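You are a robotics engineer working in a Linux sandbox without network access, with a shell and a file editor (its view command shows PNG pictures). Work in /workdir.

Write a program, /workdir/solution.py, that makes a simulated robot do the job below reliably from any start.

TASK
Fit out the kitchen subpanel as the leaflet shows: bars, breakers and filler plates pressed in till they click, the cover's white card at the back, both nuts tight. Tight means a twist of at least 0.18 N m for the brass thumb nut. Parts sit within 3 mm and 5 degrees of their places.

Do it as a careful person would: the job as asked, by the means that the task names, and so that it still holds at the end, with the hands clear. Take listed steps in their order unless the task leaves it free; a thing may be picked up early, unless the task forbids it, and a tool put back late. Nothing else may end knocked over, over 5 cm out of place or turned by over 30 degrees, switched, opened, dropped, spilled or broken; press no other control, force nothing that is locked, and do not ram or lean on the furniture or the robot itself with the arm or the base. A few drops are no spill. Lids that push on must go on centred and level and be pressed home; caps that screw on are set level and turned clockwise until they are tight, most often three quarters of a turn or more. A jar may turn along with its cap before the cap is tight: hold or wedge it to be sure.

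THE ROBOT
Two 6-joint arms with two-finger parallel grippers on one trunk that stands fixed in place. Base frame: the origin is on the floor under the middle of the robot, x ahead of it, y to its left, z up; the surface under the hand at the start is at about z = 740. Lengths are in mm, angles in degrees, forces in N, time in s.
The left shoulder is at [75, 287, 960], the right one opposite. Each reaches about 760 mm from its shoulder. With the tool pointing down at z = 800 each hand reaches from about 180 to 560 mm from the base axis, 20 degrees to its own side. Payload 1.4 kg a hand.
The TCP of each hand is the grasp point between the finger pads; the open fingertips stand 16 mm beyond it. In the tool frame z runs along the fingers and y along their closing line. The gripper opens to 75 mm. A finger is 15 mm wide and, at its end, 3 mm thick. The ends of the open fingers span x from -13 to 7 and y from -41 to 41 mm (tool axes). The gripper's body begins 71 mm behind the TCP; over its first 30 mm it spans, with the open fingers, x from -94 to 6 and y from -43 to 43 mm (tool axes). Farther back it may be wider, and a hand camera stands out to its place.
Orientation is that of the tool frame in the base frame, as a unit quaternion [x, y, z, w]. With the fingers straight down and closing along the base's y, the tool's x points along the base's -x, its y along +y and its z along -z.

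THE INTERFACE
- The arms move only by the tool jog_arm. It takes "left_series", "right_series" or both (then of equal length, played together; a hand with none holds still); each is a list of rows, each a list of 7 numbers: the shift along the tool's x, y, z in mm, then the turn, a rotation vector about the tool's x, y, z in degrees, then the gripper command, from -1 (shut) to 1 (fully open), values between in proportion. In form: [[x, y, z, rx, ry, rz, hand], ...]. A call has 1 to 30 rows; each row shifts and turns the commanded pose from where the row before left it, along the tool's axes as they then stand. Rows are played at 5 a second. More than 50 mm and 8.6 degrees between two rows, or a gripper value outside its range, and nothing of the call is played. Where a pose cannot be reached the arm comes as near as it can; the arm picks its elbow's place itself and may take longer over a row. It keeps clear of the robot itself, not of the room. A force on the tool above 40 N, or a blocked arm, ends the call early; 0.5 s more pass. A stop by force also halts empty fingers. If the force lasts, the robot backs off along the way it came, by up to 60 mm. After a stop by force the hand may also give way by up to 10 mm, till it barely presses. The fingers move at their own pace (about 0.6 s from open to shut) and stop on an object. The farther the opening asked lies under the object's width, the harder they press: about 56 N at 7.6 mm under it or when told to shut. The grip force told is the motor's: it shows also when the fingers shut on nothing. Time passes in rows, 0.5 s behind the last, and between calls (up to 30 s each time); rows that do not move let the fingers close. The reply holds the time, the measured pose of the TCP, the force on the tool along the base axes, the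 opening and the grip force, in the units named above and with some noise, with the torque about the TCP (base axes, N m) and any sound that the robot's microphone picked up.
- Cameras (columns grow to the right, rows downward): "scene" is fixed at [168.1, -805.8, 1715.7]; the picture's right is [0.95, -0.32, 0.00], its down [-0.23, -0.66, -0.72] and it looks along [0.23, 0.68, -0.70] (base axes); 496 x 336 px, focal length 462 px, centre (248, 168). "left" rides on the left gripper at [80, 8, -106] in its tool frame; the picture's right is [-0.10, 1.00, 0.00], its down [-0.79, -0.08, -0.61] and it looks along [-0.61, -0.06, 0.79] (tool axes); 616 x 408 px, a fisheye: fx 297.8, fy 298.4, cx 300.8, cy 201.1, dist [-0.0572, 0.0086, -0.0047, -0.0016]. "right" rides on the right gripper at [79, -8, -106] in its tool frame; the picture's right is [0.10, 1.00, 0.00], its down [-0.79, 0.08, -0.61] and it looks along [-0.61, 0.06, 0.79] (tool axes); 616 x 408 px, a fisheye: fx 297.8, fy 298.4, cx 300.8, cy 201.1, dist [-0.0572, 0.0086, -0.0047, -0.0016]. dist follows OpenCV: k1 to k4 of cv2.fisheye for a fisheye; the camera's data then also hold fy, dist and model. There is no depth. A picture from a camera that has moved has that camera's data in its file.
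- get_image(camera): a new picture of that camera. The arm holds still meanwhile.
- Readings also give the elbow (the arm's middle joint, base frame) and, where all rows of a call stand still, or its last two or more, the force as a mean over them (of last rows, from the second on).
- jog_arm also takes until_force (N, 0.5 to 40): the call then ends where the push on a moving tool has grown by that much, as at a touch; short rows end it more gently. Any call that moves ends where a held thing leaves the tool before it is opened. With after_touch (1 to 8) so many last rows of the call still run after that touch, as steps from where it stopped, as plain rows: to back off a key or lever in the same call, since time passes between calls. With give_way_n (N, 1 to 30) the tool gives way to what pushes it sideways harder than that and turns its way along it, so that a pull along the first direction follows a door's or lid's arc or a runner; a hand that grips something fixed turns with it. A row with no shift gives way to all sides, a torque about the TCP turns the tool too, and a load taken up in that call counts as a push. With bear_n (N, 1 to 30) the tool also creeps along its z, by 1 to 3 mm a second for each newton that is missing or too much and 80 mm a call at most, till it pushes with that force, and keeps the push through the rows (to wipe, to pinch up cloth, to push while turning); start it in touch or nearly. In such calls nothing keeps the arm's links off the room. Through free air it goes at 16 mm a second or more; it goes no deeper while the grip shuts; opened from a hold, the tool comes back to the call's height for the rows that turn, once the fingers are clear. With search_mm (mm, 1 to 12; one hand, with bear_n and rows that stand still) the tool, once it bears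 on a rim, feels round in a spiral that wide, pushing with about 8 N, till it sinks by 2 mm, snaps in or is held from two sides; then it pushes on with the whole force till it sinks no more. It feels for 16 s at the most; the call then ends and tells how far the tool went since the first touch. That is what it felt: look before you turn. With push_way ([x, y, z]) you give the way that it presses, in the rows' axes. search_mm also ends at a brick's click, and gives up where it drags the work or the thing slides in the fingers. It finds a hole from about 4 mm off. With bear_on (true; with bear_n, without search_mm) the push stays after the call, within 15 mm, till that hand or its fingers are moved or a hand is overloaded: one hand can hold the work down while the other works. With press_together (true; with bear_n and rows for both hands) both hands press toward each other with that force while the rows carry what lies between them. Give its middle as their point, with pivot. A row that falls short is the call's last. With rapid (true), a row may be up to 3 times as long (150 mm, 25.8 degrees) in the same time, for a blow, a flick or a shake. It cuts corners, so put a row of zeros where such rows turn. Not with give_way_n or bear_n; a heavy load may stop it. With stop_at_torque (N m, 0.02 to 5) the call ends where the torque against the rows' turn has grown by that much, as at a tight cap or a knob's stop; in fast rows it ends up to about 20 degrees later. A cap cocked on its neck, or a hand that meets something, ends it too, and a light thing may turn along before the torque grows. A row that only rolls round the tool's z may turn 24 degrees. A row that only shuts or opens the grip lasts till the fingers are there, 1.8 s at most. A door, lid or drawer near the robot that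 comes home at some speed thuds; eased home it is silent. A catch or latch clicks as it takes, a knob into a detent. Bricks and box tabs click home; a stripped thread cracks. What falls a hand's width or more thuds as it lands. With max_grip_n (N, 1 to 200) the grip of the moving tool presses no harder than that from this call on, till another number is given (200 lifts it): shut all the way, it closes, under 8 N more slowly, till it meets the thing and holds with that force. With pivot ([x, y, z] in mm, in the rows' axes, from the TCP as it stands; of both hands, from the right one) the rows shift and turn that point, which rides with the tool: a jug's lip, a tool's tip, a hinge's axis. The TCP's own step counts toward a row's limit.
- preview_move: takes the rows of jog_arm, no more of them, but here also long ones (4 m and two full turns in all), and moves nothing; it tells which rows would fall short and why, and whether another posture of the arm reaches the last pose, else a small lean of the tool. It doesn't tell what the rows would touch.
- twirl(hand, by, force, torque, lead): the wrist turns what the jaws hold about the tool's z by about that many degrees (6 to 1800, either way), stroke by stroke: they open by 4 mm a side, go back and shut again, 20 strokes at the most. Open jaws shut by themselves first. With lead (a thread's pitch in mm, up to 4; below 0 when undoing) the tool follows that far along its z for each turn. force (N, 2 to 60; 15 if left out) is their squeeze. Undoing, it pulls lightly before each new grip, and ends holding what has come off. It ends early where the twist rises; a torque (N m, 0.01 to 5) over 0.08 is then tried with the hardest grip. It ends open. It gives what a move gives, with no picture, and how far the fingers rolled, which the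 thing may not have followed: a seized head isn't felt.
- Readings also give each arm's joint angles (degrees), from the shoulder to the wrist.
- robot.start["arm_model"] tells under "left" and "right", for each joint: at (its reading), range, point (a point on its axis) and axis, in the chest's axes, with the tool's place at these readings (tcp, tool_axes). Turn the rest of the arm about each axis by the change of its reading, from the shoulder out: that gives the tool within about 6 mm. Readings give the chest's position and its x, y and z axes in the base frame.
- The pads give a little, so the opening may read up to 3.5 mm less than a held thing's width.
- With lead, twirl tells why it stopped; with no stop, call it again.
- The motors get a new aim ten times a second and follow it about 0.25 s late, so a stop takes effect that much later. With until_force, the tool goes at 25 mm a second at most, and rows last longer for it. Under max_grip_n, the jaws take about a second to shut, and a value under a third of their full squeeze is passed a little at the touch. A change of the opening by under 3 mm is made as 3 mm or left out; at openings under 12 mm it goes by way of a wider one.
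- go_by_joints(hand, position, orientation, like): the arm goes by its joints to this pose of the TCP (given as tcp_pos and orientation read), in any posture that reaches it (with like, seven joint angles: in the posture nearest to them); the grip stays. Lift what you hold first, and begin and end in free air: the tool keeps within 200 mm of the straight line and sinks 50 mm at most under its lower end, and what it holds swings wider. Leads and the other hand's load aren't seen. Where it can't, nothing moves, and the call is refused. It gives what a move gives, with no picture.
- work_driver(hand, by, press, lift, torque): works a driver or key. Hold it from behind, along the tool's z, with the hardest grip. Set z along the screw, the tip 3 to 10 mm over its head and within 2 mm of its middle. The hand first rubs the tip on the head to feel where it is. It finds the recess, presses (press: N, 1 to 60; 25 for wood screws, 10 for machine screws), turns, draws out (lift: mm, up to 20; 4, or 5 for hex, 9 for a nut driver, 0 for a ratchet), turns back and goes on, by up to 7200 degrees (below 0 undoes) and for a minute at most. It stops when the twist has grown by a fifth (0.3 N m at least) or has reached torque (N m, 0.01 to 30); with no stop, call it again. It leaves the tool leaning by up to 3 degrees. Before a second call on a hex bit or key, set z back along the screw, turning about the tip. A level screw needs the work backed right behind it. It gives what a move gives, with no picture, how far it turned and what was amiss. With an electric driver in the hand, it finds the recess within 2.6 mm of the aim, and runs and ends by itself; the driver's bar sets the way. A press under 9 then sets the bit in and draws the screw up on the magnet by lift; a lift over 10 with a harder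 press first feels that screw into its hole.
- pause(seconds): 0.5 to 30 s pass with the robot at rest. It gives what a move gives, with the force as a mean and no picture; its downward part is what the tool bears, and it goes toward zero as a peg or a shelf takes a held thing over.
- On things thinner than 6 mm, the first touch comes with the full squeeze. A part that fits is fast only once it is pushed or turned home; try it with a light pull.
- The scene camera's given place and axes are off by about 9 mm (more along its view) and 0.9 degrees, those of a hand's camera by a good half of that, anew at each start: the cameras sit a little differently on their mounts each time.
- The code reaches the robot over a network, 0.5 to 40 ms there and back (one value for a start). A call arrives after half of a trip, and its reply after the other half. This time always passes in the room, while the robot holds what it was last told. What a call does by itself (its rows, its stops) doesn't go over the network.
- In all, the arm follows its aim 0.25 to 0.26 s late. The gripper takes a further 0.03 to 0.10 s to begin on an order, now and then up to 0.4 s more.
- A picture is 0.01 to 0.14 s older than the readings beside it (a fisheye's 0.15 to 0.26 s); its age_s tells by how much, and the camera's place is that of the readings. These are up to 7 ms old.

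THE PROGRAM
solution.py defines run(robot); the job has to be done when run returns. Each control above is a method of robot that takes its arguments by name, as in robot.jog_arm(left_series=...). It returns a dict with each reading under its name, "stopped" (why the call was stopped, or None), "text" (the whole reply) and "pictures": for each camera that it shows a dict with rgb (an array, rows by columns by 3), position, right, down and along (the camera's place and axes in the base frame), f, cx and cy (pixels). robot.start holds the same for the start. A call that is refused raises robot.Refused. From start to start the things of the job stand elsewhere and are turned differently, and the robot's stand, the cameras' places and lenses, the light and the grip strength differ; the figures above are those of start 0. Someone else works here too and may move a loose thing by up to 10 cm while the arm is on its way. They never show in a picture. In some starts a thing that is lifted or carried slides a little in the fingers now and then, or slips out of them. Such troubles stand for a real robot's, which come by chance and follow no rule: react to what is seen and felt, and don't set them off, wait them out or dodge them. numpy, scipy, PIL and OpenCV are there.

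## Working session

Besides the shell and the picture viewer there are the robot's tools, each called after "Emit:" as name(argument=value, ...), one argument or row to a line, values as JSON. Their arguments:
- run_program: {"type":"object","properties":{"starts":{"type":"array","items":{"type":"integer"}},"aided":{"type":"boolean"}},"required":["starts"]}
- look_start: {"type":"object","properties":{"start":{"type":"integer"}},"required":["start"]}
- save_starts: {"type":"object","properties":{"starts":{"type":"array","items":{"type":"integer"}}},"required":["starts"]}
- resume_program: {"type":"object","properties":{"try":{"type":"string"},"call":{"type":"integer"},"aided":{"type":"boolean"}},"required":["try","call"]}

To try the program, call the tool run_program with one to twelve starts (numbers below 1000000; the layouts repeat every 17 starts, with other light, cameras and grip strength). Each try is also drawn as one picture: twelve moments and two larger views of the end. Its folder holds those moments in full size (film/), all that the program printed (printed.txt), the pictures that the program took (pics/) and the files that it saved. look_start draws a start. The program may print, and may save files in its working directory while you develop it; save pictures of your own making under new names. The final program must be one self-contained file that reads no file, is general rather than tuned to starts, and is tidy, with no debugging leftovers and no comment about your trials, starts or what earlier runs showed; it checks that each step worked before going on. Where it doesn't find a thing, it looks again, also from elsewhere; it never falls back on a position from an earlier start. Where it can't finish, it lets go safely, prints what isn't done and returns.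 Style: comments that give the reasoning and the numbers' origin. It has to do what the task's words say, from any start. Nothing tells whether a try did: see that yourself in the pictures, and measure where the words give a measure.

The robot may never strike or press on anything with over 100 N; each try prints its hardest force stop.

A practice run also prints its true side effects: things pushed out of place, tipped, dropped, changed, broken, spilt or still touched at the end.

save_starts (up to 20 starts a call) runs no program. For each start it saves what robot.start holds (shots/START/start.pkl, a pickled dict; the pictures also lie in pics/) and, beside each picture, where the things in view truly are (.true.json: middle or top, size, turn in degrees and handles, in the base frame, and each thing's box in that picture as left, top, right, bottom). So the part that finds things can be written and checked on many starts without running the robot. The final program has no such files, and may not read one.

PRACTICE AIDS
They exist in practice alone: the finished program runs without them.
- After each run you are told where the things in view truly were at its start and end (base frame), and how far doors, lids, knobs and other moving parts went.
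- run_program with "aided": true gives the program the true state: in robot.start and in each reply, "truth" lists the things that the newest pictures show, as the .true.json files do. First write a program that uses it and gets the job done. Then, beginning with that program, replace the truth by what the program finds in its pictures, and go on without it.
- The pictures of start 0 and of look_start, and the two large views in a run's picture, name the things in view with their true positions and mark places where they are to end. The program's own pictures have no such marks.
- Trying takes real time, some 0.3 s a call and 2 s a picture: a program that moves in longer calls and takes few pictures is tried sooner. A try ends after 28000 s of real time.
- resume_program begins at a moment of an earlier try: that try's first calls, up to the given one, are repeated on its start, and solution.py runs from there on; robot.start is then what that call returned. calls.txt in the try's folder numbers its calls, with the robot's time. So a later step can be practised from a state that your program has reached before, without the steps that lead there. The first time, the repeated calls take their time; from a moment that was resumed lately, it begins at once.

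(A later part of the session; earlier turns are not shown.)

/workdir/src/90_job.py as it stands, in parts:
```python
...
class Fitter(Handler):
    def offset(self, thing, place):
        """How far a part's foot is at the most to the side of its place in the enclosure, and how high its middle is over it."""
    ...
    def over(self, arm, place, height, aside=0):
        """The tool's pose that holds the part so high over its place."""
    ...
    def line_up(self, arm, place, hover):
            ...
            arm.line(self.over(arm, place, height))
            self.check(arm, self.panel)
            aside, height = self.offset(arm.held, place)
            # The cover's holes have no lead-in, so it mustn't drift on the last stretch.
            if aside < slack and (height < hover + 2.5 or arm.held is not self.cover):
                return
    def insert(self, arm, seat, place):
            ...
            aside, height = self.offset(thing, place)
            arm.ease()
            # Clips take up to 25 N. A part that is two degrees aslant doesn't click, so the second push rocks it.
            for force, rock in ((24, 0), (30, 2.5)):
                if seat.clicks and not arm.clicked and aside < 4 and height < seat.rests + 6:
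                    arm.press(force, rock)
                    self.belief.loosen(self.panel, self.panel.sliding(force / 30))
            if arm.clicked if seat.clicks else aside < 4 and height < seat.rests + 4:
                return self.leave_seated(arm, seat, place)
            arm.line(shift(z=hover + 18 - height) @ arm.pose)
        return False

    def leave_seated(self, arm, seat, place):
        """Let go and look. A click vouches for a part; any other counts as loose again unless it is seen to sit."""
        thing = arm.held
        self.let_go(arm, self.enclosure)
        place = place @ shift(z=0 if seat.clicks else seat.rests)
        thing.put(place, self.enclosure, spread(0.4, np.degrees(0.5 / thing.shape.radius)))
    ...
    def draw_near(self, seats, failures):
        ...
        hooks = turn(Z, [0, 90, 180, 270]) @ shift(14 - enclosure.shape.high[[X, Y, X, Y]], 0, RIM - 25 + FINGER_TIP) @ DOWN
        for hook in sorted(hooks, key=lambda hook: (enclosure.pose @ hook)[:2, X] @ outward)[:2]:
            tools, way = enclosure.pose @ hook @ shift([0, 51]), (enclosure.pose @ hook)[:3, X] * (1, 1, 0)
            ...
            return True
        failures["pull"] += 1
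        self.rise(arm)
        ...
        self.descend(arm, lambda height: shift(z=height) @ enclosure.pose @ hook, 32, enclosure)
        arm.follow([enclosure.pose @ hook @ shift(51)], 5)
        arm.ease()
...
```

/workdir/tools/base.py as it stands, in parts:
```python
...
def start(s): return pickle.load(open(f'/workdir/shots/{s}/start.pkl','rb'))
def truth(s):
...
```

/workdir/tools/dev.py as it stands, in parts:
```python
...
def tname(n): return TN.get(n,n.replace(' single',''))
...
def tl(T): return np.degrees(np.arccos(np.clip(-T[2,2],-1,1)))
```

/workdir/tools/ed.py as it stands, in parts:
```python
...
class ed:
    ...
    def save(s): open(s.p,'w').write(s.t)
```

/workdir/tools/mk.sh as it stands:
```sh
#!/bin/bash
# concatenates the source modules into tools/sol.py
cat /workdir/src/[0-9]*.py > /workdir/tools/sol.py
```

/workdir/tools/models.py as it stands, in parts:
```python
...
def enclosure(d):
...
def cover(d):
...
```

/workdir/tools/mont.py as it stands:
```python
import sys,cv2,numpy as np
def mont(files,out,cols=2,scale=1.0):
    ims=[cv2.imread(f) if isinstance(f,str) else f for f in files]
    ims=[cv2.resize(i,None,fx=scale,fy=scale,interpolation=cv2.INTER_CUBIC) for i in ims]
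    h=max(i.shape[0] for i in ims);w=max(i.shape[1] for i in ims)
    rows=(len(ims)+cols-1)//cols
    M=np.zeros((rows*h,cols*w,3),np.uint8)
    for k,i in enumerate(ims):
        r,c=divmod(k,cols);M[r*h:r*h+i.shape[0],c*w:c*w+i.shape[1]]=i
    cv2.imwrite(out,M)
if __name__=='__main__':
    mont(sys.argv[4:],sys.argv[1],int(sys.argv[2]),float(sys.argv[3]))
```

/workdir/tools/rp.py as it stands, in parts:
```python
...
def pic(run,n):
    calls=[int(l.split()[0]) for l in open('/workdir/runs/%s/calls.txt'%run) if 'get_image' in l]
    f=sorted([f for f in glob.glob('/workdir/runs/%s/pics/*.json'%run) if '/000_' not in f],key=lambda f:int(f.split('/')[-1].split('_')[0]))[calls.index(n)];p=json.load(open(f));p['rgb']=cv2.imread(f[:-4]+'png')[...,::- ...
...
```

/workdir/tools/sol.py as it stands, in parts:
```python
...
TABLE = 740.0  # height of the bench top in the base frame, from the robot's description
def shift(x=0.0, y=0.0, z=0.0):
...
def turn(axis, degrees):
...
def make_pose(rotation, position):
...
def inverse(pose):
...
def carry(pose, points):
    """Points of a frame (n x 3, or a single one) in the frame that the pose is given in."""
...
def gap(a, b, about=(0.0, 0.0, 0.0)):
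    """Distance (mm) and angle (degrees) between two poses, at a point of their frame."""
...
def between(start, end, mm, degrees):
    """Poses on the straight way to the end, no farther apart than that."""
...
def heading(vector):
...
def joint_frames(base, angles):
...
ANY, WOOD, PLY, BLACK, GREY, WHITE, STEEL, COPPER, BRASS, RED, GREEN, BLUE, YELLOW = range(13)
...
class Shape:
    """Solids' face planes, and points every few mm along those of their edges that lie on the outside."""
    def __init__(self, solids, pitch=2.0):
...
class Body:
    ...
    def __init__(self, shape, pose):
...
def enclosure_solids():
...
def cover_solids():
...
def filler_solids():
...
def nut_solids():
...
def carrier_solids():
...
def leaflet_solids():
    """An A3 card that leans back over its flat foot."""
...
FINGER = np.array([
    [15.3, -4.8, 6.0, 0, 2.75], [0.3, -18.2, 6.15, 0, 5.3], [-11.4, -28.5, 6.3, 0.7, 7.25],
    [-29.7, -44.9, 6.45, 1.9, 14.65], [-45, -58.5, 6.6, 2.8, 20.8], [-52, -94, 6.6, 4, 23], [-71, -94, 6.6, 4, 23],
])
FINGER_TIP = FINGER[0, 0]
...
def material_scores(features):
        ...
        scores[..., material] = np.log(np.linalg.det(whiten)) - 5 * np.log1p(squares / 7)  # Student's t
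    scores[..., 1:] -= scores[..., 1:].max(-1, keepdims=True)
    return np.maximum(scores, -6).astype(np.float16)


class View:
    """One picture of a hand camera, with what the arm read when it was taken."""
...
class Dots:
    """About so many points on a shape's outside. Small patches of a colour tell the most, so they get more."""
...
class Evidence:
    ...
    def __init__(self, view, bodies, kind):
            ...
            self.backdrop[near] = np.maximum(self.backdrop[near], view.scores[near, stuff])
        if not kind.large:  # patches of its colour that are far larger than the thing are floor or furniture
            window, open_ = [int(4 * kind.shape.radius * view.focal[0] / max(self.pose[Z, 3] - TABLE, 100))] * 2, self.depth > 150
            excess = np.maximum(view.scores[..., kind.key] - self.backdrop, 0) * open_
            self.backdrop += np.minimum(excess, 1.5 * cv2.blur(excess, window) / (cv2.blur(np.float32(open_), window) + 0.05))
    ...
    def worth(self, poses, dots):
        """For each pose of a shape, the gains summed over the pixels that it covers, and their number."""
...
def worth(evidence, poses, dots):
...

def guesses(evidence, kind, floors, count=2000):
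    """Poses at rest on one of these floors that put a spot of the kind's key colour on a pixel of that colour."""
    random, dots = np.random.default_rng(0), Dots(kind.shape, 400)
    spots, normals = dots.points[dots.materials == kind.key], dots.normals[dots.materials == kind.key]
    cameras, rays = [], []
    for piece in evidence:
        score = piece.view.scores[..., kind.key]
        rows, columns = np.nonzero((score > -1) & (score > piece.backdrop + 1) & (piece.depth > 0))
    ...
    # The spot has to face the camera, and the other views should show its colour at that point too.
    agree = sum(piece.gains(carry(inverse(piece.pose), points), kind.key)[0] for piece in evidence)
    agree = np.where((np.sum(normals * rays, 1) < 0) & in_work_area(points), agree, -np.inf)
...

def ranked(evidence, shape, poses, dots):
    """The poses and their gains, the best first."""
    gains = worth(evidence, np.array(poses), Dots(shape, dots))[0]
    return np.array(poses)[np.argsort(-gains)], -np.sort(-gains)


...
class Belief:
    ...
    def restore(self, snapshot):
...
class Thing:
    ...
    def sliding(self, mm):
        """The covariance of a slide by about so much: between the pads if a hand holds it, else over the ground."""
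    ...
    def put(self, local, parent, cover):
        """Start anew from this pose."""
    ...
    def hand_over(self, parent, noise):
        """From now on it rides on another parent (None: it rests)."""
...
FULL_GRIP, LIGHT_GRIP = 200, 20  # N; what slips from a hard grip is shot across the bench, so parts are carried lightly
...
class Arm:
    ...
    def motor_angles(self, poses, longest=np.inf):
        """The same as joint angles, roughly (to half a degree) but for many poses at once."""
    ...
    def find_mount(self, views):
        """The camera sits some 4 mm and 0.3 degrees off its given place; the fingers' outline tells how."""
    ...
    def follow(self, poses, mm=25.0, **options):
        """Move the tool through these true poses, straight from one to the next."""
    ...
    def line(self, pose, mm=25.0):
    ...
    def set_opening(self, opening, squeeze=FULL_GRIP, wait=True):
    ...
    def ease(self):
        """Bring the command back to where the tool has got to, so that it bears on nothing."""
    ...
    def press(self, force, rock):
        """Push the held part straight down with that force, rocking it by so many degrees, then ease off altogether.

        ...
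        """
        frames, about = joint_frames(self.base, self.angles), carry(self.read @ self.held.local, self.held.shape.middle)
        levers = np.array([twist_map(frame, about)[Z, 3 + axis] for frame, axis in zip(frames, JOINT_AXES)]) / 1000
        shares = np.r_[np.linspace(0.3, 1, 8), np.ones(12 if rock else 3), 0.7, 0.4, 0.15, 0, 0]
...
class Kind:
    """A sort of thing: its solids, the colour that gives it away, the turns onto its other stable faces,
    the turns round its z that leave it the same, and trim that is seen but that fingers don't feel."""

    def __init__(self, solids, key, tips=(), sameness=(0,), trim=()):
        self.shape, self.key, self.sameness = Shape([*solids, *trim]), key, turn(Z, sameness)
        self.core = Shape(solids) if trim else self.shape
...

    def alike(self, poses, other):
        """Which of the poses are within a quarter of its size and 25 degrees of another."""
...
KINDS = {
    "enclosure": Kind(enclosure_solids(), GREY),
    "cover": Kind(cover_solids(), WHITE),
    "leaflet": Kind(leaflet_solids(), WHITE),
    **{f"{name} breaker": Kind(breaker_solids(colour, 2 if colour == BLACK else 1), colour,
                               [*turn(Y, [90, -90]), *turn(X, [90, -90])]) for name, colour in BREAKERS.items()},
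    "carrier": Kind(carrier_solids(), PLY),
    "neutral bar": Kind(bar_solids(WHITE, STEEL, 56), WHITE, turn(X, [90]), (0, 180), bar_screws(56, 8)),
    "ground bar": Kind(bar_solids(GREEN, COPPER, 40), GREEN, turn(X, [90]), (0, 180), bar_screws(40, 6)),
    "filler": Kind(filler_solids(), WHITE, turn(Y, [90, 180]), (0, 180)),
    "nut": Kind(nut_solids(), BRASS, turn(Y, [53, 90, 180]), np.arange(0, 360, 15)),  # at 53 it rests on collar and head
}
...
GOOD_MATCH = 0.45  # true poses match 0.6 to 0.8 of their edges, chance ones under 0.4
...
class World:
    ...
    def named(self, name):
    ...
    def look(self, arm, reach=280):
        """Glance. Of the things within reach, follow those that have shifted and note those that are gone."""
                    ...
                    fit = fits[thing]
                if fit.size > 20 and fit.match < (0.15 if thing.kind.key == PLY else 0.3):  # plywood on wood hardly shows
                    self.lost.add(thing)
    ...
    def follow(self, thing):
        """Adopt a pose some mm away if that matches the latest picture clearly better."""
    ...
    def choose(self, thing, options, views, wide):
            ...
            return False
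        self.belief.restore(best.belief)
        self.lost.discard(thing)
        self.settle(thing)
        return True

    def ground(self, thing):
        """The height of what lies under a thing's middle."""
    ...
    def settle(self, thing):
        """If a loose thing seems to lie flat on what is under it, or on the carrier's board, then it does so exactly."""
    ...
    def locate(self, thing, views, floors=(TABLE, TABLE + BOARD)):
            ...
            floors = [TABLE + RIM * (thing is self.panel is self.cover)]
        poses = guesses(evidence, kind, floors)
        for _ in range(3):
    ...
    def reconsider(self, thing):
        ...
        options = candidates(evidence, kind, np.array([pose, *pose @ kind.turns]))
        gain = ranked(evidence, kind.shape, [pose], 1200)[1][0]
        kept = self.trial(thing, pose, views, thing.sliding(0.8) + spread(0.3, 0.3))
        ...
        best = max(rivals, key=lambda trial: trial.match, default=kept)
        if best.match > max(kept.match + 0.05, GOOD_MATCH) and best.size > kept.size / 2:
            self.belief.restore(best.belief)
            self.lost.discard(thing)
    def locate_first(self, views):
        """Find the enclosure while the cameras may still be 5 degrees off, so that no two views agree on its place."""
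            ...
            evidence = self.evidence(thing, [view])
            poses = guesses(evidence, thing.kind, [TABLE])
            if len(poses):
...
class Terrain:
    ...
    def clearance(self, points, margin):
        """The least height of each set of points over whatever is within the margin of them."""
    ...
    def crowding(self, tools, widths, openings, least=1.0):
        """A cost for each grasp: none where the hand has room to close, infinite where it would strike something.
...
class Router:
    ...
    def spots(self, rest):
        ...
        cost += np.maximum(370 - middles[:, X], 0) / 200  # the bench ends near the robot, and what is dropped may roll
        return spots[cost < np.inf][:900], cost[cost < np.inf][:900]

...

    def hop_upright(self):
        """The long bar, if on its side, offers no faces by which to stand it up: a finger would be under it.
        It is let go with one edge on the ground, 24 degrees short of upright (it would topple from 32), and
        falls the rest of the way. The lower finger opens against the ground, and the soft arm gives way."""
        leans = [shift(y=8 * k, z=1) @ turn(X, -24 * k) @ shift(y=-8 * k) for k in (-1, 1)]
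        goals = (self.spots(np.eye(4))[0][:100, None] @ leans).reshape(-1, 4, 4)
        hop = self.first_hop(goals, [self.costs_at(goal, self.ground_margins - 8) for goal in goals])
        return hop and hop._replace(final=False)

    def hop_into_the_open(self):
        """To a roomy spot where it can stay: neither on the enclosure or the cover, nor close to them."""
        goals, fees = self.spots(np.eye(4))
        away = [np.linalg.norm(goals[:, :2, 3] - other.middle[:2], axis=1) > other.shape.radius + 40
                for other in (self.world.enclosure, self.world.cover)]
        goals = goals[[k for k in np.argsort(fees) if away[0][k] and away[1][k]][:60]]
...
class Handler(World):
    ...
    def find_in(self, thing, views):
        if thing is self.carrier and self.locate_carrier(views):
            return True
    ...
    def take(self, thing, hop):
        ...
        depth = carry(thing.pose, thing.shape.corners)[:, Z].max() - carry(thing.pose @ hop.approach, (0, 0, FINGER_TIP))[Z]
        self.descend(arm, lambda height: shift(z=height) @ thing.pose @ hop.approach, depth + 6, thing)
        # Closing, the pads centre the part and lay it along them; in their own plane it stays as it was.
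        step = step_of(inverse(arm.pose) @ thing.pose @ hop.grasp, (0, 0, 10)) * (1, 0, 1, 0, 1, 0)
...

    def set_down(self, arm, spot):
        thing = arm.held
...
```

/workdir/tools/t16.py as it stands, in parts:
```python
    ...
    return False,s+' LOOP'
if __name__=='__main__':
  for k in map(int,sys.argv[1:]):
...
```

```bash
cd /workdir/tools; ls; sed -n 1,30p t16.py; cat pp.sh; cat base.py | head -30; cat dev.py; grep -ln "locate_first" *.py
```

```text
__pycache__
an.py
armfit.py
armfit2.py
ba.py
base.py
col0.py
col1.py
col2.py
crops.py
dev.py
dev0.py
dev_old.py
ed.py
eng.py
finger.py
fit0.py
kin0.py
leaf.py
mk.sh
mkd.sh
mkx.sh
models.py
mont.py
pp.sh
rect.py
rp.py
sol.py
sv.py
t1.py
t10.py
t11.py
t12.py
t13.py
t14.py
t15.py
t16.py
t17.py
t18.py
t19.py
t2.py
t20.py
t21.py
t22.py
t23.py
t24.py
t25.py
t26.py
t27.py
t3.py
t30.py
t31.py
t32.py
t33.py
t4.py
t40.py
t41.py
t42.py
t43.py
t44.py
t45.py
t46.py
t47.py
t48.py
t49.py
t5.py
t50.py
t51.py
t52.py
t53.py
t54.py
t55.py
t56.py
t6.py
t7.py
t8.py
t9.py
trace.py
x1.py
x10.py
x11.py
x12.py
x2.py
x3.py
x4.py
x5.py
x6.py
x7.py
x8.py
x9.py
exec(open('sv.py').read())
def world(k):
    st,out=pickle.load(open(glob.glob('/workdir/runs/01[78]_start%d/survey.pkl'%(102+k))[0],'rb'))
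    w=World(Fake(st));tr=truth(k);w.lost=set()
    for th,(n,P) in zip(w.things,pickle.load(open('../v/det%d.pkl'%k,'rb'))): th.local=P
    g=w.named('green breaker')[0];OFF=(g.middle-[t for t in tr if tname(t['name'])==g.name][0]['centre'])*(1,1,0)
    for th in w.things:
        c=[t for t in tr if tname(t['name'])==th.name]
        if c and not(k==5 and th.name=='filler'):
            t=min(c,key=lambda t:np.linalg.norm(t['centre']-th.middle));d=t['centre']-th.middle+OFF
            if 'bar' in th.name: d+=th.pose[:3,2]*2.5
            if th.pose[2,2]<.9 and abs(d[2])<2.5: d[2]=0
            th.local=shift(*d)@th.local
    for th in w.things:
        if th.kind.large: th.local=shift(*th.pose[:2,3],TABLE)@turn(Z,heading(th.pose[:3,0]))
        else:
            if k==5 and th.name=='filler' and th.pose[2,2]<.5: th.local=shift(0,-55,0)@w.named('filler')[0].local
            if th.pose[2,2]>.94:
                z=min((740,749),key=lambda z:abs(th.pose[2,3]-z));th.local=shift(*th.pose[:2,3],z)@turn(Z,heading(th.pose[:3,0]))
    return w
SL=lambda i:shift((i-5.5)*19,0,8.5)
def job(w):
    E=w.enclosure;out=(E.pose[:2,3]-w.arms['left'].base[:2,3])@E.pose[:2,0]>0
    B=[('black breaker',SL(1.5)),('red breaker',SL(3)),('red breaker',SL(4)),('yellow breaker',SL(5)),('blue breaker',SL(7)),('green breaker',SL(8)),('blue breaker',SL(9))]
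    J=[('neutral bar',shift(0,66,4),25),('ground bar',shift(0,-66,4),25)]+[(n,p,55) for n,p in (B if out else B[::-1])]
    return J+[('cover',shift(z=RIM),25),('nut',shift(*STUD,RIM+2.5),25),('nut',shift(*-STUD,RIM+2.5),25),('filler',shift(9.5,0,51),20),('filler',shift(85.5,0,51),20)]
def hops_for(w,th,plan,s):
    for n in range(7):
        r=Router(w,th,collections.Counter());h=plan(r);up=0
        if not h and 'bar' in th.name and th.pose[2,2]<.5: h=r.hop_upright();s+=' RIGHT';up=1
(timeout 550 python3 t16.py 0 1 2 3 4 5 6 7 8 > ../v/p1.txt 2>&1) & sleep 2; timeout 550 python3 t16.py 9 10 11 12 13 14 15 16 > ../v/p2.txt 2>&1; wait
import numpy as np, cv2, pickle, json
from scipy.spatial.transform import Rotation as Rot
def rx(a):
    c,s=np.cos(np.radians(a)),np.sin(np.radians(a));return np.array([[1,0,0],[0,c,-s],[0,s,c]])
def ry(a):
    c,s=np.cos(np.radians(a)),np.sin(np.radians(a));return np.array([[c,0,s],[0,1,0],[-s,0,c]])
def rz(a):
    c,s=np.cos(np.radians(a)),np.sin(np.radians(a));return np.array([[c,-s,0],[s,c,0],[0,0,1]])
def pose(R=None,p=(0,0,0)):
    T=np.eye(4)
    if R is not None:T[:3,:3]=R
    T[:3,3]=p;return T
def inv(T): return pose(T[:3,:3].T,-T[:3,:3].T@T[:3,3])
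DOWN=np.diag([-1.,1,-1])
def down(p,yaw=0,pitch=0): return pose(rz(yaw)@ry(-pitch)@DOWN,p)
SIDE={'left':1,'right':-1}
def ik(side,T):
    s=SIDE[side];R=T[:3,:3]
    W=T[:3,3]+R@[-44,0,-166.3]-[60,300*s,960]
    a1=np.degrees(np.arctan2(W[1],W[0]))
    M=rz(-a1)@R@DOWN
    pit,a6,a7=Rot.from_matrix(M).as_euler('YXZ',degrees=True)
    P=np.array([np.hypot(W[0],W[1])-20,0,W[2]])+ry(pit)@[0,0,74]
    L1,L2=264,np.hypot(245,60);d=np.hypot(P[0],P[2])
    c=(L1*L1+L2*L2-d*d)/(2*L1*L2)
    if abs(c)>1: return None
    el=np.degrees(np.arccos(c))
    q2=np.degrees(np.arctan2(P[0],P[2]))-np.degrees(np.arccos((L1*L1+d*d-L2*L2)/(2*L1*d)))
    q4=90+(90+np.degrees(np.arctan2(60,245))-el)
    q5=90+pit-q2-(q4-90)
import sys,os,pickle,time,traceback,resource
sys.path.insert(0,'/workdir/tools')
np.set_printoptions(precision=1,suppress=True,linewidth=190)
TN={'subpanel enclosure':'enclosure','subpanel cover':'cover','breaker carrier':'carrier','black double breaker':'black breaker','white neutral bar':'neutral bar','green ground bar':'ground bar','white filler plate':'filler','brass thumb nut':'nut'}
def tname(n): return TN.get(n,n.replace(' single',''))
_log=None
def log(*a):
    global _log
    if _log is None: _log=open('log.txt','a')
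    print(*a,file=_log,flush=True)
def draw(w,view,z=2,things=None,fits=None):
    im=cv2.resize(view.image[...,::-1],None,fx=z,fy=z,interpolation=cv2.INTER_CUBIC)
    im=(255*(np.clip(im,0,255)/255.)**.8).astype(np.uint8);cam=inverse(view.pose)
    B={t:Body(t.shape,cam@t.pose) for t in w.found()}
    for t in things or w.found():
        e=Edges(view,B[t],[b for o,b in B.items() if o is not t]+view.fingers(),3000)
        for x,y in np.rint((e.pixels+.5)*z-.5).astype(int): im[y:y+(z+1)//2,x:x+(z+1)//2]=(255,0,255)
    return im
def s6(T,about=(0,0,0)):
    d=step_of(T,np.array(about,float));d[3:]*=57.3;return d
def tl(T): return np.degrees(np.arccos(np.clip(-T[2,2],-1,1)))
sol.py
t12.py
t14.py
t15.py
t40.py
```

```bash
cd /workdir; cp -r src src_bak4; cat > /tmp/e.py <<'E'
import sys; sys.path.insert(0,'/workdir/tools'); from ed import ed
ed('40').rep('''    scores[..., 1:] -= scores[..., 1:].max(-1, keepdims=True)
''','''    scores[..., 1:] -= scores[..., 1:].max(-1, keepdims=True)
    scores[..., STEEL] = np.maximum(scores[..., STEEL], scores[..., [WHITE, WOOD]].max(-1) - 1)  # it glints, or mirrors the bench
''').save()
ed('45').rep('''        if not kind.large:  # patches of its colour that are far larger than the thing are floor or furniture
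''','''        for key in () if kind.large else kind.keys:  # patches of its colour far larger than itself are floor or furniture
''').rep('view.scores[..., kind.key] - self.backdrop','view.scores[..., key] - self.backdrop'
).rep('''def guesses(evidence, kind, floors, count=2000):
    """Poses at rest on one of these floors that put a spot of the kind's key colour on a pixel of that colour."""''','''def guesses(evidence, kind, key, floors, count=2000):
    """Poses at rest on one of these floors that put a spot of a key colour on a pixel of that colour."""'''
).rep('dots.points[dots.materials == kind.key], dots.normals[dots.materials == kind.key]','dots.points[dots.materials == key], dots.normals[dots.materials == key]'
).rep('piece.view.scores[..., kind.key]','piece.view.scores[..., key]').rep('points), kind.key)[0]','points), key)[0]'
).rep('''def ranked(evidence, shape, poses, dots):
    """The poses and their gains, the best first."""
    gains = worth(evidence, np.array(poses), Dots(shape, dots))[0]
    return np.array(poses)[np.argsort(-gains)], -np.sort(-gains)
''','''def ranked(evidence, kind, poses, dots):
    """The poses and their gains, the best first. The less a pose looks like lying still, the more it has to explain."""
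    poses = np.array(poses)
    gains = worth(evidence, poses, Dots(kind.shape, dots))[0]
    gains -= np.abs(gains) * (kind.lean(poses) / 110) ** 2
    return poses[np.argsort(-gains)], -np.sort(-gains)
''').rep('ranked(evidence, shape,','ranked(evidence, kind,',5).save()
ed('70').rep('''the colour that gives it away,''','''the colours that give it away,''').rep('def __init__(self, solids, key, tips','def __init__(self, solids, keys, tips'
).rep('self.shape, self.key, self.sameness = Shape([*solids, *trim]), key, turn','self.shape, self.keys, self.sameness = Shape([*solids, *trim]), keys, turn'
).rep('''    def alike(self''','''    def lean(self, poses):
        """By how many degrees poses are off the nearest way in which it can lie on flat ground."""
        return np.degrees(np.arccos(np.clip((poses[..., Z, :3] @ self.all_rests[:, Z, :3].T).max(-1), -1, 1)))

    def alike(self''').rep('enclosure_solids(), GREY)','enclosure_solids(), [GREY])').rep('cover_solids(), WHITE)','cover_solids(), [WHITE])'
).rep('leaflet_solids(), WHITE)','leaflet_solids(), [WHITE])').rep('else 1), colour,','else 1), [colour],').rep('carrier_solids(), PLY)','carrier_solids(), [PLY])'
).rep('56), WHITE, turn','56), [WHITE, STEEL], turn').rep('40), GREEN, turn','40), [GREEN], turn').rep('filler_solids(), WHITE,','filler_solids(), [WHITE],'
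).rep('nut_solids(), BRASS,','nut_solids(), [BRASS],').rep('thing.kind.key == PLY','thing is self.carrier'
).rep('poses = guesses(evidence, kind, floors)','poses = np.vstack([guesses(evidence, kind, key, floors) for key in kind.keys])'
).rep('guesses(evidence, thing.kind, [TABLE])','guesses(evidence, thing.kind, GREY, [TABLE])').rep('ranked(evidence, kind.shape, [pose]','ranked(evidence, kind, [pose]'
).rep('''        if best.match > max(kept.match + 0.05, GOOD_MATCH) and best.size > kept.size / 2:
''','''        lead = 0.05 if thing.as_gripped is None else 0.15  # what a hand has carried is known well
        if best.match > max(kept.match + lead, GOOD_MATCH) and best.size > kept.size / 2:
''').rep('''        self.belief.restore(best.belief)
        self.lost.discard(thing)
        self.settle(thing)
        return True
''','''        self.belief.restore(best.belief)
        self.lost.discard(thing)
        thing.as_gripped = None
        self.settle(thing)
        return True
''').save()
E
python3 /tmp/e.py; grep -n "\.key\b" src/*.py; cat tools/t15.py; cat tools/t40.py | head -30
```

```text
exec(open('t9.py').read().split("if __name__")[0])
from mont import mont
ims=[]
for k in (4,14):
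    w,V=load(k)
    for a in w.arms.values(): a.find_mount([v for v in V if v.arm is a][:4])
    w.dbg=[];w.locate_first(V)
    for t in w.things[1:9]: w.locate(t,V)
    th=w.named('black breaker')[0];E=[Evidence(v,w.found(th),th.kind) for v in V]
    for P in places(E,th.kind,(740,749)): print(carry(P,th.shape.middle),P[:3,2],worth(E,P[None],Dots(th.shape,1500)).T,[int(e.worth(P[None],Dots(th.shape,1500))[0,0]/100) for e in E])
    print([t for t in truth(k) if 'black' in t['name']])
    for i in (2,3,8):
        e=E[i];ims.append(V[i].image[...,::-1].clip(0,255).astype(np.uint8));g=(np.maximum(V[i].scores[...,BLACK],-3.5)-e.backdrop)*(e.depth>0);ims.append(np.dstack([(-g*72).clip(0,255),g*0,(g*72).clip(0,255)]).astype(np.uint8))
mont(ims,'../v/a.png',4,.75)
import tracemalloc,resource
exec(open('sv.py').read())
print('base',rss())
w,V=load(5);print('views',len(V),rss())
tracemalloc.start()
def pk(n): print(n,'peak',tracemalloc.get_traced_memory()[1]>>20,'now',tracemalloc.get_traced_memory()[0]>>20,rss(),resource.getrusage(0).ru_maxrss>>10,'t%.0f'%time.process_time(),flush=True);tracemalloc.reset_peak()
for a in w.arms.values(): a.find_mount([v for v in V if v.arm is a][:4])
pk('mount')
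for th in w.things:
    ok=w.locate_first(V) if th is w.enclosure else w.locate_carrier(V) if th is w.carrier else w.locate(th,V)
    pk(th.name)
V=None;pk('free')
for n in KINDS:
    if n not in('enclosure','leaflet','carrier'): grasps(n);pk('grasps '+n+str(len(grasps(n).pose)))
for st in leaflet_steps(1):
  for seat in st[:2]:
    th=w.named(seat.name)[0]
    Router(w,th,collections.Counter()).first_hop(w.enclosure.pose@seat.pose@th.kind.sameness,20);pk('plan '+seat.name)
```

```bash
cd /workdir; grep -c "kind.keys" src/*.py | grep -v ":0"; grep -n "def lean" src/70_world.py; grep -n "def truth" -A8 tools/base.py; ls shots | head -40 | tr '\n' ' '; ls runs/029_start13 | grep -v "^ck_\|^o0"; head -5 runs/029_start13/calls.txt; ls runs/029_start13/pics | head
```

```text
src/45_search.py:1
src/70_world.py:1
21:    def lean(self, poses):
61:def truth(s):
62-    T={}
63-    for c in ['scene','left','right']:
64-        for t in json.load(open(f'/workdir/shots/{s}/pics/000_{c}.true.json'))['things']:
65-            T[(t['name'],tuple(t['centre']))]=t
66-    return list(T.values())
0 1 10 11 12 13 14 15 16 2 3 4 5 6 7 8 9 calls.txt
film
film.png
log.txt
pics
printed.txt
solution.py
1 2.4 s jog_arm
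2 4.9 s jog_arm
3 5.0 s get_image
4 8.8 s jog_arm
5 8.8 s get_image
000_left.json
000_left.png
000_right.json
000_right.png
000_scene.json
000_scene.png
003_left.json
003_left.png
006_left.json
006_left.png
```

```bash
cd /workdir/tools; cat > t57.py <<'E'
# t57.py spec... : replay first survey; spec = run folder or layout number; prints misses against the truth
exec(open('rp.py').read())
from base import truth
class St:
    def __init__(s,st): s.start=st
def get(spec):
    if '_' not in spec:
        k=int(spec);st,out=pickle.load(open(glob.glob('/workdir/runs/01[78]_start%d/survey.pkl'%(102+k))[0],'rb'));out=[(o[0],o[1]) for o in out]
    else:
        k=int(spec.split('start')[1])%17;st=pickle.load(open('/workdir/shots/%d/start.pkl'%k,'rb'))
        out=[pic(spec,n) for n in [int(l.split()[0]) for l in open('/workdir/runs/%s/calls.txt'%spec) if 'get_image' in l][:14]]
    w=Handler(St(st));V=[]
    for side,p in out: w.arms[side].opening=75;V.append(View(p,w.arms[side]))
    for a in w.arms.values(): a.find_mount([v for v in V if v.arm is a][-4:])
    return k,w,V
def report(k,w):
    tr=truth(k);g=w.named('green breaker')[0];off=g.middle-[t for t in tr if tname(t['name'])==g.name][0]['centre'];s=''
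    for th in w.things:
        c=[t for t in tr if tname(t['name'])==th.name]
        if th in w.lost: s+=' | %s LOST'%th.name;continue
        if not c: continue
        t=min(c,key=lambda t:np.linalg.norm(t['centre']-th.middle+off));d=th.middle-off*(1,1,0)-t['centre'];tilt=180-tl(th.pose)
        if np.linalg.norm(d[:2])>8 or abs(d[2])>5 or abs(tilt-t['tilt'])>15: s+=' | %s %s tilt %.0f/%.0f'%(th.name,d.round(),tilt,t['tilt'])
    return s
if __name__=='__main__':
  for spec in sys.argv[1:]:
    t0=time.process_time();k,w,V=get(spec);w.locate_first(V)
    for th in w.things:
        if th in w.lost: w.find_in(th,V)
    print(spec,'%.0fs'%(time.process_time()-t0),report(k,w),flush=True)
E
(python3 t57.py 029_start13 029_start16 029_start14 029_start15 029_start9 029_start10 029_start11 029_start12 027_start0 027_start1 027_start2 027_start3 027_start4 027_start6 027_start7 027_start8 > ../v/s1.txt 2>&1 &) ; sleep 3; (python3 t57.py 0 1 2 3 4 5 6 7 8 9 10 11 12 13 14 15 16 > ../v/s2.txt 2>&1 &); sleep 150; cat ../v/s1.txt ../v/s2.txt
```

```text
029_start13 98s  | neutral bar [ 8.  3. -8.] tilt 6/0 | filler LOST
0 95s  | cover [-8.  1.  0.] tilt 0/0
```

```bash
cd /workdir; cat > /tmp/e.py <<'E'
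import sys; sys.path.insert(0,'/workdir/tools'); from ed import ed
ed('80').between('    def hop_upright(self):','    def hop_into_the_open','''    def hop_upright(self):
        """The long bar, if on its side, offers no faces by which to stand it up: a finger would be under it.
        So it is held by the tab at one end and set on the edge of the other, as flat as the hand's lean allows."""
        end, goals, ends = self.thing.shape.high[X], [], []
        spots, fees = self.spots(np.eye(4))
        by_tab = np.abs(carry(self.grasps.pose, (0, 0, FINGER_TIP))[:, X]) > end - 12
        for (spot, fee), k, slope in itertools.product(zip(spots[:150], fees), (-1, 1), (26, 32)):
            goals.append(spot @ shift(k * end, 0, 1) @ turn(Y, k * slope) @ shift(-k * end))
            drop = 2 * end * np.sin(np.radians(slope)) - 18  # the hand then sinks till it is just over the ground
            ends.append(np.where(by_tab, self.costs_at(shift(z=-drop) @ goals[-1], self.margins, drop) + fee + slope / 30, np.inf))
        hop = self.first_hop(np.array(goals), ends)
        return hop and hop._replace(final=False)

''').rep('''        return spots[cost < np.inf][:900]''','''        on_cover = (np.abs(carry(inverse(world.cover.pose), middles)) < world.cover.shape.high + (0, 0, 20)).all(1)
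        cost += 0.8 * on_cover * (WHITE in self.thing.kind.keys)  # should it tumble there, it would be hard to find
        return spots[cost < np.inf][:900]''').save()
ed('85').rep('''        self.descend(arm, lambda height: shift(z=height) @ thing.pose @ hop.approach, depth + 6, thing)
''','''        # A leaning hand keeps back till the last 7 mm, lest a fingertip land on a shoulder of the part.
        back = -(thing.pose @ hop.approach)[:2, Z]
        self.descend(arm, lambda height: shift(*min(height, 7) * back, height) @ thing.pose @ hop.approach, depth + 6, thing)
''').rep('''    def set_down(self, arm, spot):''','''    def ride_down(self, arm):
        """A held bar stands on the edge of one end. The other rides down on the lower finger as the fingers open,
        and slides off it as the hand tips forward and backs away."""
        thing, grasp, pose = arm.held, inverse(arm.held.local), arm.held.pose
        raised, lower, slope = np.sign(pose[Z, X]), -np.sign(arm.pose[Z, Y]), np.degrees(np.arcsin(pose[Z, X]))
        end = raised * thing.shape.high[X]
        flat = shift(*carry(pose, (-end, 0, 0))) @ turn(Z, heading(pose[:3, X])) @ shift(end)
        tip = carry(grasp, (0, lower * arm.opening / 2, FINGER_TIP))
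        hand = shift(*-tip) @ grasp @ shift(y=lower * (arm.opening - 50) / 2)  # as seen from the lower fingertip
        arm.held = None
        thing.hand_over(None, 0)
        thing.put(flat, None, thing.sliding(4))
        arm.set_opening(50, wait=False)
        arm.follow([flat @ shift(*tip + (raised * back, 0, 4)) @ turn(Y, -slope - raised * tipped) @ hand
                    for back, tipped in ((0, 0), (22, 25))], 10)

    def set_down(self, arm, spot):''').rep('''        arm.ease()
        self.let_go(arm)
        arm.line(arm.pose @ shift(z=-20))''','''        arm.ease()
        if thing.kind.lean(spot) > 20:
            self.ride_down(arm)
        else:
            self.let_go(arm)
        arm.line(arm.pose @ shift(z=-20))''').save()
ed('60').rep('''        """Push the held part straight down with that force,''','''        """Push straight down with that force, with the held part or else the fingertips,'''
).rep('''with the held part or else the fingertips, rocking it by so many degrees, then ease off altogether.''','''with the held part or else the fingertips, rocking by so many degrees; then ease off.'''
).rep('''        frames, about = joint_frames(self.base, self.angles), carry(self.read @ self.held.local, self.held.shape.middle)
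''','''        frames = joint_frames(self.base, self.angles)
        about = carry(self.read, carry(self.held.local, self.held.shape.middle) if self.held else (0, 0, FINGER_TIP))
''').save()
ed('90').rep('''        self.check(arm, self.panel)
        arm.line(self.over(arm, place, seat.clear, aside))
''','''        self.check(arm, self.panel)
        arm.set_opening(0, FULL_GRIP)  # in a light grip it would swivel as it touches down
        arm.line(self.over(arm, place, seat.clear, aside))
''').rep('''            if arm.clicked if seat.clicks else aside < 4 and height < seat.rests + 4:
                return self.leave_seated(arm, seat, place)
''','''            if seat.name == "filler" and not arm.clicked and self.offset(thing, place)[1] < seat.rests + 1.2:
                self.check(arm, self.panel)
                if np.less(self.offset(thing, place), (2.5, seat.rests + 1.2)).all():
                    self.let_go(arm, self.enclosure)
                    self.thumb(arm, place @ shift(y=-4, z=thing.shape.high[Z]))
            if not arm.held or (arm.clicked if seat.clicks else aside < 4 and height < seat.rests + 4):
                return self.leave_seated(arm, thing, seat, place)
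''').rep('''    def leave_seated(self, arm, seat, place):
        """Let go and look. A click vouches for a part; any other counts as loose again unless it is seen to sit."""
        thing = arm.held
        self.let_go(arm, self.enclosure)
''','''    def thumb(self, arm, spot):
        """Press on a spot of the panel with the shut fingertips. Out of the grip, a part is free to lie down flat."""
        tips = np.array(list(itertools.product(FINGER[0, 1:3], (-2.7, 2.7), [FINGER_TIP]))) @ arm.pose[:3, :3].T
        lowest = np.average(tips, 0, np.exp(tips[:, Z].min() - tips[:, Z]))
        hand = make_pose(arm.pose[:3, :3], -lowest)

        def tool(height):
            return shift(*carry(self.enclosure.pose @ spot, (0, 0, height))) @ hand

        arm.line(tool(30))
        arm.set_opening(0)
        for force in (24, 32):
            if not arm.clicked:
                arm.line(tool(24))
                for height in (16, 12):  # the breakers' handles stand 10 mm higher
                    self.check(arm, self.panel)
                    arm.line(tool(height))
                arm.follow([tool(-6)], 5)
                arm.ease()
                arm.press(force, 0)

    def leave_seated(self, arm, thing, seat, place):
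        """Let go and look. A click vouches for a part; any other counts as loose again unless it is seen to sit."""
        if arm.held:
            self.let_go(arm, self.enclosure)
''').between('''        for hook in sorted(hooks''','''        failures["pull"] += 1''','''        for hook, length in itertools.product(sorted(hooks, key=lambda hook: (enclosure.pose @ hook)[:2, X] @ outward), (45, 35, 25, 15)):
            tools, way = enclosure.pose @ hook @ shift([0, length + 6]), (enclosure.pose @ hook)[:3, X] * (1, 1, 0)
            if (way[:2] @ outward < -0.4 and around.clearance(foot + length * way, around.ROOMY) > -2
                    and strain(arm, tools).max() + terrain.crowding(tools[:1], np.zeros(1), np.zeros(1))[0] < np.inf):
                break
        else:
            return True
''').rep('hook @ shift(51)], 5)','hook @ shift(length + 6)], 5)').save()
E
python3 /tmp/e.py; sed -n '/def insert/,/def thumb/p' src/90_job.py; cat v/s1.txt v/s2.txt
```

```text
    def insert(self, arm, seat, place):
        """Set the held part on its seat. A light push lets its lead-in find the way; only then comes the firm one."""
        thing, hover = arm.held, seat.hover
        # Breakers stand 1.4 mm apart. One comes down 4 mm away from its neighbour; between two, it is lined up over them.
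        apart = [other.local[X, 3] - place[X, 3] for other in self.named("breaker") if other.parent is self.enclosure]
        sides = [np.sign(x) for x in apart if abs(x) < 30 and seat.name.endswith("breaker")]
        aside, hover = -4 * sum(sides), 62 if len(sides) == 2 else seat.hover
        self.travel(arm, self.over(arm, place, seat.clear, aside))
        self.check(arm, self.panel)
        arm.set_opening(0, FULL_GRIP)  # in a light grip it would swivel as it touches down
        arm.line(self.over(arm, place, seat.clear, aside))
        self.check(arm, self.panel)
        if aside:
            arm.home_in(self.over(arm, place, seat.clear - 4, aside), 2.5, 1)
            arm.line(self.over(arm, place, hover + 12, aside))
            self.check(arm, self.panel)
        arm.clicked = False
        # What is seen may be a millimetre off, so further tries aim a little to each side.
        for x, y in ((0, 0), (0, 0), (1.3, 0), (-1.3, 0), (0, 1.3), (0, -1.3)):
            aim = shift(x, y) @ place
            self.line_up(arm, aim, hover)
            arm.follow([self.over(arm, aim, seat.rests - 10)], 5)  # 10 mm too deep makes a push of about 4 N
            self.belief.loosen(self.panel, self.panel.sliding(0.3))
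            self.check(arm, self.panel)
            aside, height = self.offset(thing, place)
            arm.ease()
            # Clips take up to 25 N. A part that is two degrees aslant doesn't click, so the second push rocks it.
            for force, rock in ((24, 0), (30, 2.5)):
                if seat.clicks and not arm.clicked and aside < 4 and height < seat.rests + 6:
                    arm.press(force, rock)
                    self.belief.loosen(self.panel, self.panel.sliding(force / 30))
            if seat.name == "filler" and not arm.clicked and self.offset(thing, place)[1] < seat.rests + 1.2:
                self.check(arm, self.panel)
                if np.less(self.offset(thing, place), (2.5, seat.rests + 1.2)).all():
                    self.let_go(arm, self.enclosure)
                    self.thumb(arm, place @ shift(y=-4, z=thing.shape.high[Z]))
            if not arm.held or (arm.clicked if seat.clicks else aside < 4 and height < seat.rests + 4):
                return self.leave_seated(arm, thing, seat, place)
            arm.line(shift(z=hover + 18 - height) @ arm.pose)
        return False

    def thumb(self, arm, spot):
029_start13 98s  | neutral bar [ 8.  3. -8.] tilt 6/0 | filler LOST
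0 95s  | cover [-8.  1.  0.] tilt 0/0
```

```bash
cd /workdir; pgrep -af t57; python3 - <<'E'
import sys; sys.path.insert(0,'/workdir/tools'); from ed import ed
ed('90').rep('''        arm.set_opening(0, FULL_GRIP)  # in a light grip it would swivel as it touches down
''','''        if seat.name == "nut":  # being round, it would swivel in a light grip as it touches down
            arm.set_opening(0, FULL_GRIP)
''').save()
E
cat v/s1.txt v/s2.txt; nproc; uptime
```

```text
029_start13 98s  | neutral bar [ 8.  3. -8.] tilt 6/0 | filler LOST
0 95s  | cover [-8.  1.  0.] tilt 0/0
2
 18:36:17 up 18:30,  0 users,  load average: 4.93, 2.37, 0.93
```

```bash
cd /workdir/tools; sed -n 30,80p t16.py; top -b -n1 | head -12; cat x12.py
```

```text
        if not h and 'bar' in th.name and th.pose[2,2]<.5: h=r.hop_upright();s+=' RIGHT';up=1
        if not h: return False,s+' NOPLAN'
        s+=' %s%d[t%d>%d%s]'%(h.arm.side[0].upper(),h.family,tl(th.pose@h.approach),tl(h.target@h.grasp),' sk%d'%gap(h.grasp,h.approach)[1] if gap(h.grasp,h.approach)[0]>0.01 else '');H[0]+=1
        th.local=h.target
        if up and h.target[2,2]>.8: th.local=shift(*h.target[:2,3],h.target[2,3]-4.2)@turn(Z,heading(h.target[:3,0]))
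        if h.final or 'FETCH' in s and not Fitter.shut_in(w,th): return True,s
        s+='(%d,%d,%d)'%tuple(th.pose[:3,3])
    return False,s+' LOOP'
if __name__=='__main__':
  for k in map(int,sys.argv[1:]):
    w=world(k);E=w.enclosure;t0=time.time();print('== layout',k);H=[0];J=job(w);again=0
    for th in w.named('nut')+w.named('filler'):
        if Fitter.shut_in(w,th): print(hops_for(w,th,lambda r:r.hop_into_the_open(),'FETCH '+th.name)[1],th.middle)
    while J:
        name,S,rise=J.pop(0)
        for th in sorted((t for t in w.named(name) if t.parent is None),key=lambda t:np.linalg.norm(t.middle-E.middle)):
            t1=time.time();ok,s=hops_for(w,th,lambda r:r.hop_to_seat(E.pose@S@th.kind.sameness,rise),'%-8s'%name[:8])
            print(s,'%.1fs'%(time.time()-t1),flush=True)
            if ok: break
        same=[j for j in J if j[0].split()[-1]==name.split()[-1]]
        if not ok and same and again<3: J.insert(len(same),(name,S,rise));again+=1;continue
        th.local,th.parent=S,E
    print('hops',H[0],'%.0fs'%(time.time()-t0))
top - 18:36:23 up 18:30,  0 users,  load average: 4.85, 2.40, 0.95
Tasks: 80 total, 3 running, 77 sleep, 0 d-sleep, 0 stopped, 0 zombie
%Cpu(s): 95.2 us,  2.4 sy,  0.0 ni,  0.0 id,  0.0 wa,  0.0 hi,  2.4 si,  0.0 st 
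MiB Mem :   3984.7 total,   2710.3 free,   1153.4 used,    371.7 buff/cache     
MiB Swap:      0.0 total,      0.0 free,      0.0 used.   2831.4 avail Mem 

  PID USER      PR  NI    VIRT    RES    SHR S  %CPU  %MEM     TIME+ COMMAND
10654 agent     20   0  941564 455928  51952 R 143.8  11.2   3:09.48 python3.13
10646 agent     20   0  944140 458424  52364 R  54.6  11.2   3:11.60 python3.13
    1 root      10 -10   67176  14540   9956 S   5.0   0.4   3:07.64 process_a+
    2 root      20   0       0      0      0 S   0.0   0.0   0:00.01 kthreadd
    3 root      20   0       0      0      0 S   0.0   0.0   0:00.00 pool_work+

def _run(robot):
    w=Fitter(robot);arm=w.arms['left'];base=arm.base
    def J(): return np.array(robot.last['left_joint angles'])
    def rep(tag):
        r=robot.last;log('%-8s'%tag,'t%.1f'%r['t'],'J',J(),'ik',arm.angles,'aim-read',joint_angles(base,arm.aim)-arm.angles,'F',np.array(r['left_ft_force']),r['stopped'] or '')
    def go(q,mm=25,still=2):
        T=tool_pose(base,np.array(q,float));arm.play(between(arm.read,T,mm,7.6)+[T]*still,may_stop=True)
    log(robot.start['arm_model']['left'])
    for k,(a,b) in enumerate([((-32,60,-50,-17,19,88),(-31,70,-68.4,-9,19,88)),((-32,60,-50,-17,19,88),(-31,67,-63,-11,19,88)),((-32,60,-50,-17,19,88),(-31,64,-56,-15,19,88)),
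              ((-32,52,-51,-11,22,88),(-32,67,-61,-16,21,87)),((-32,52,-50,-62,-22,-37),(-32,64,-53,-72,-23,-36)),((-32,52,-50,-62,-22,-37),(-32,68,-60,-72,-23,-36)),((-32,52,-50,-62,-22,-37),(-32,72,-68,-72,-23,-36)),
              ((-32,52,-50,-12,0,0),(-32,66,-68,-8,0,0)),((-32,52,-50,-30,0,0),(-32,68,-68,-30,0,0))]):
        log('--',a,b);go(a,still=5);rep('start');go(b);rep('end')
        for n in range(4): arm.wait(1);rep('wait')
    go((-32,30,-10,-30,0,0))
```

```bash
cd /workdir; sleep 570; cat v/s1.txt v/s2.txt
```

```text
029_start13 98s  | neutral bar [ 8.  3. -8.] tilt 6/0 | filler LOST
029_start16 92s 
029_start14 99s 
029_start15 91s 
029_start9 105s 
029_start10 90s 
029_start11 101s  | cover [-9.  2. -0.] tilt 0/0
0 95s  | cover [-8.  1.  0.] tilt 0/0
1 96s 
2 92s  | cover [9. 2. 0.] tilt 0/0
3 87s 
4 96s 
5 95s 
6 92s 
7 93s 
```

```bash
cd /workdir; sleep 575; tail -n +8 v/s1.txt; tail -n +9 v/s2.txt
```

```text
029_start12 93s 
027_start0 104s 
027_start1 98s 
027_start2 130s  | cover [10.  2.  0.] tilt 0/0
027_start3 100s 
027_start4 96s 
8 87s 
9 112s 
10 96s  | cover [-7. 11. -0.] tilt 0/0 | nut [-1.  4. -6.] tilt 3/0
11 113s  | cover [-12.   2.   0.] tilt 0/0
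12 86s 
13 90s  | cover [-11.   1.   0.] tilt 0/0
```

```bash
cd /workdir; while pgrep -f t57.py >/dev/null; do sleep 5; done; tail -n 3 v/s1.txt v/s2.txt; cd tools; cat > /tmp/q.py <<'E'
exec(open('rp.py').read())
w=restore(glob.glob('/workdir/runs/029_start14/ck_0030_neutralbar.pkl')[0],None);th=w.named('neutral bar')[0]
for n in range(5):
    t=time.process_time();r=Router(w,th,collections.Counter());h=r.hop_upright()
    if not h: print('none');break
    print('%.1fs'%(time.process_time()-t),h.arm.side,h.family,tl(th.pose@h.approach),tl(h.target@h.grasp),gap(h.grasp,h.approach)[1],h.target[:3,3],th.kind.lean(h.target),h.target[2,2],h.grasp[:3,3],h.arm.motor_angles(h.target@h.grasp))
    th.local=h.target
    if h.target[2,2]>.5: break
E
python3 /tmp/q.py
```

```text
==> v/s1.txt <==
027_start6 95s 
027_start7 96s 
027_start8 94s 

==> v/s2.txt <==
14 94s 
15 94s 
16 85s  | cover [-13.   1.   0.] tilt 0/0
none
```

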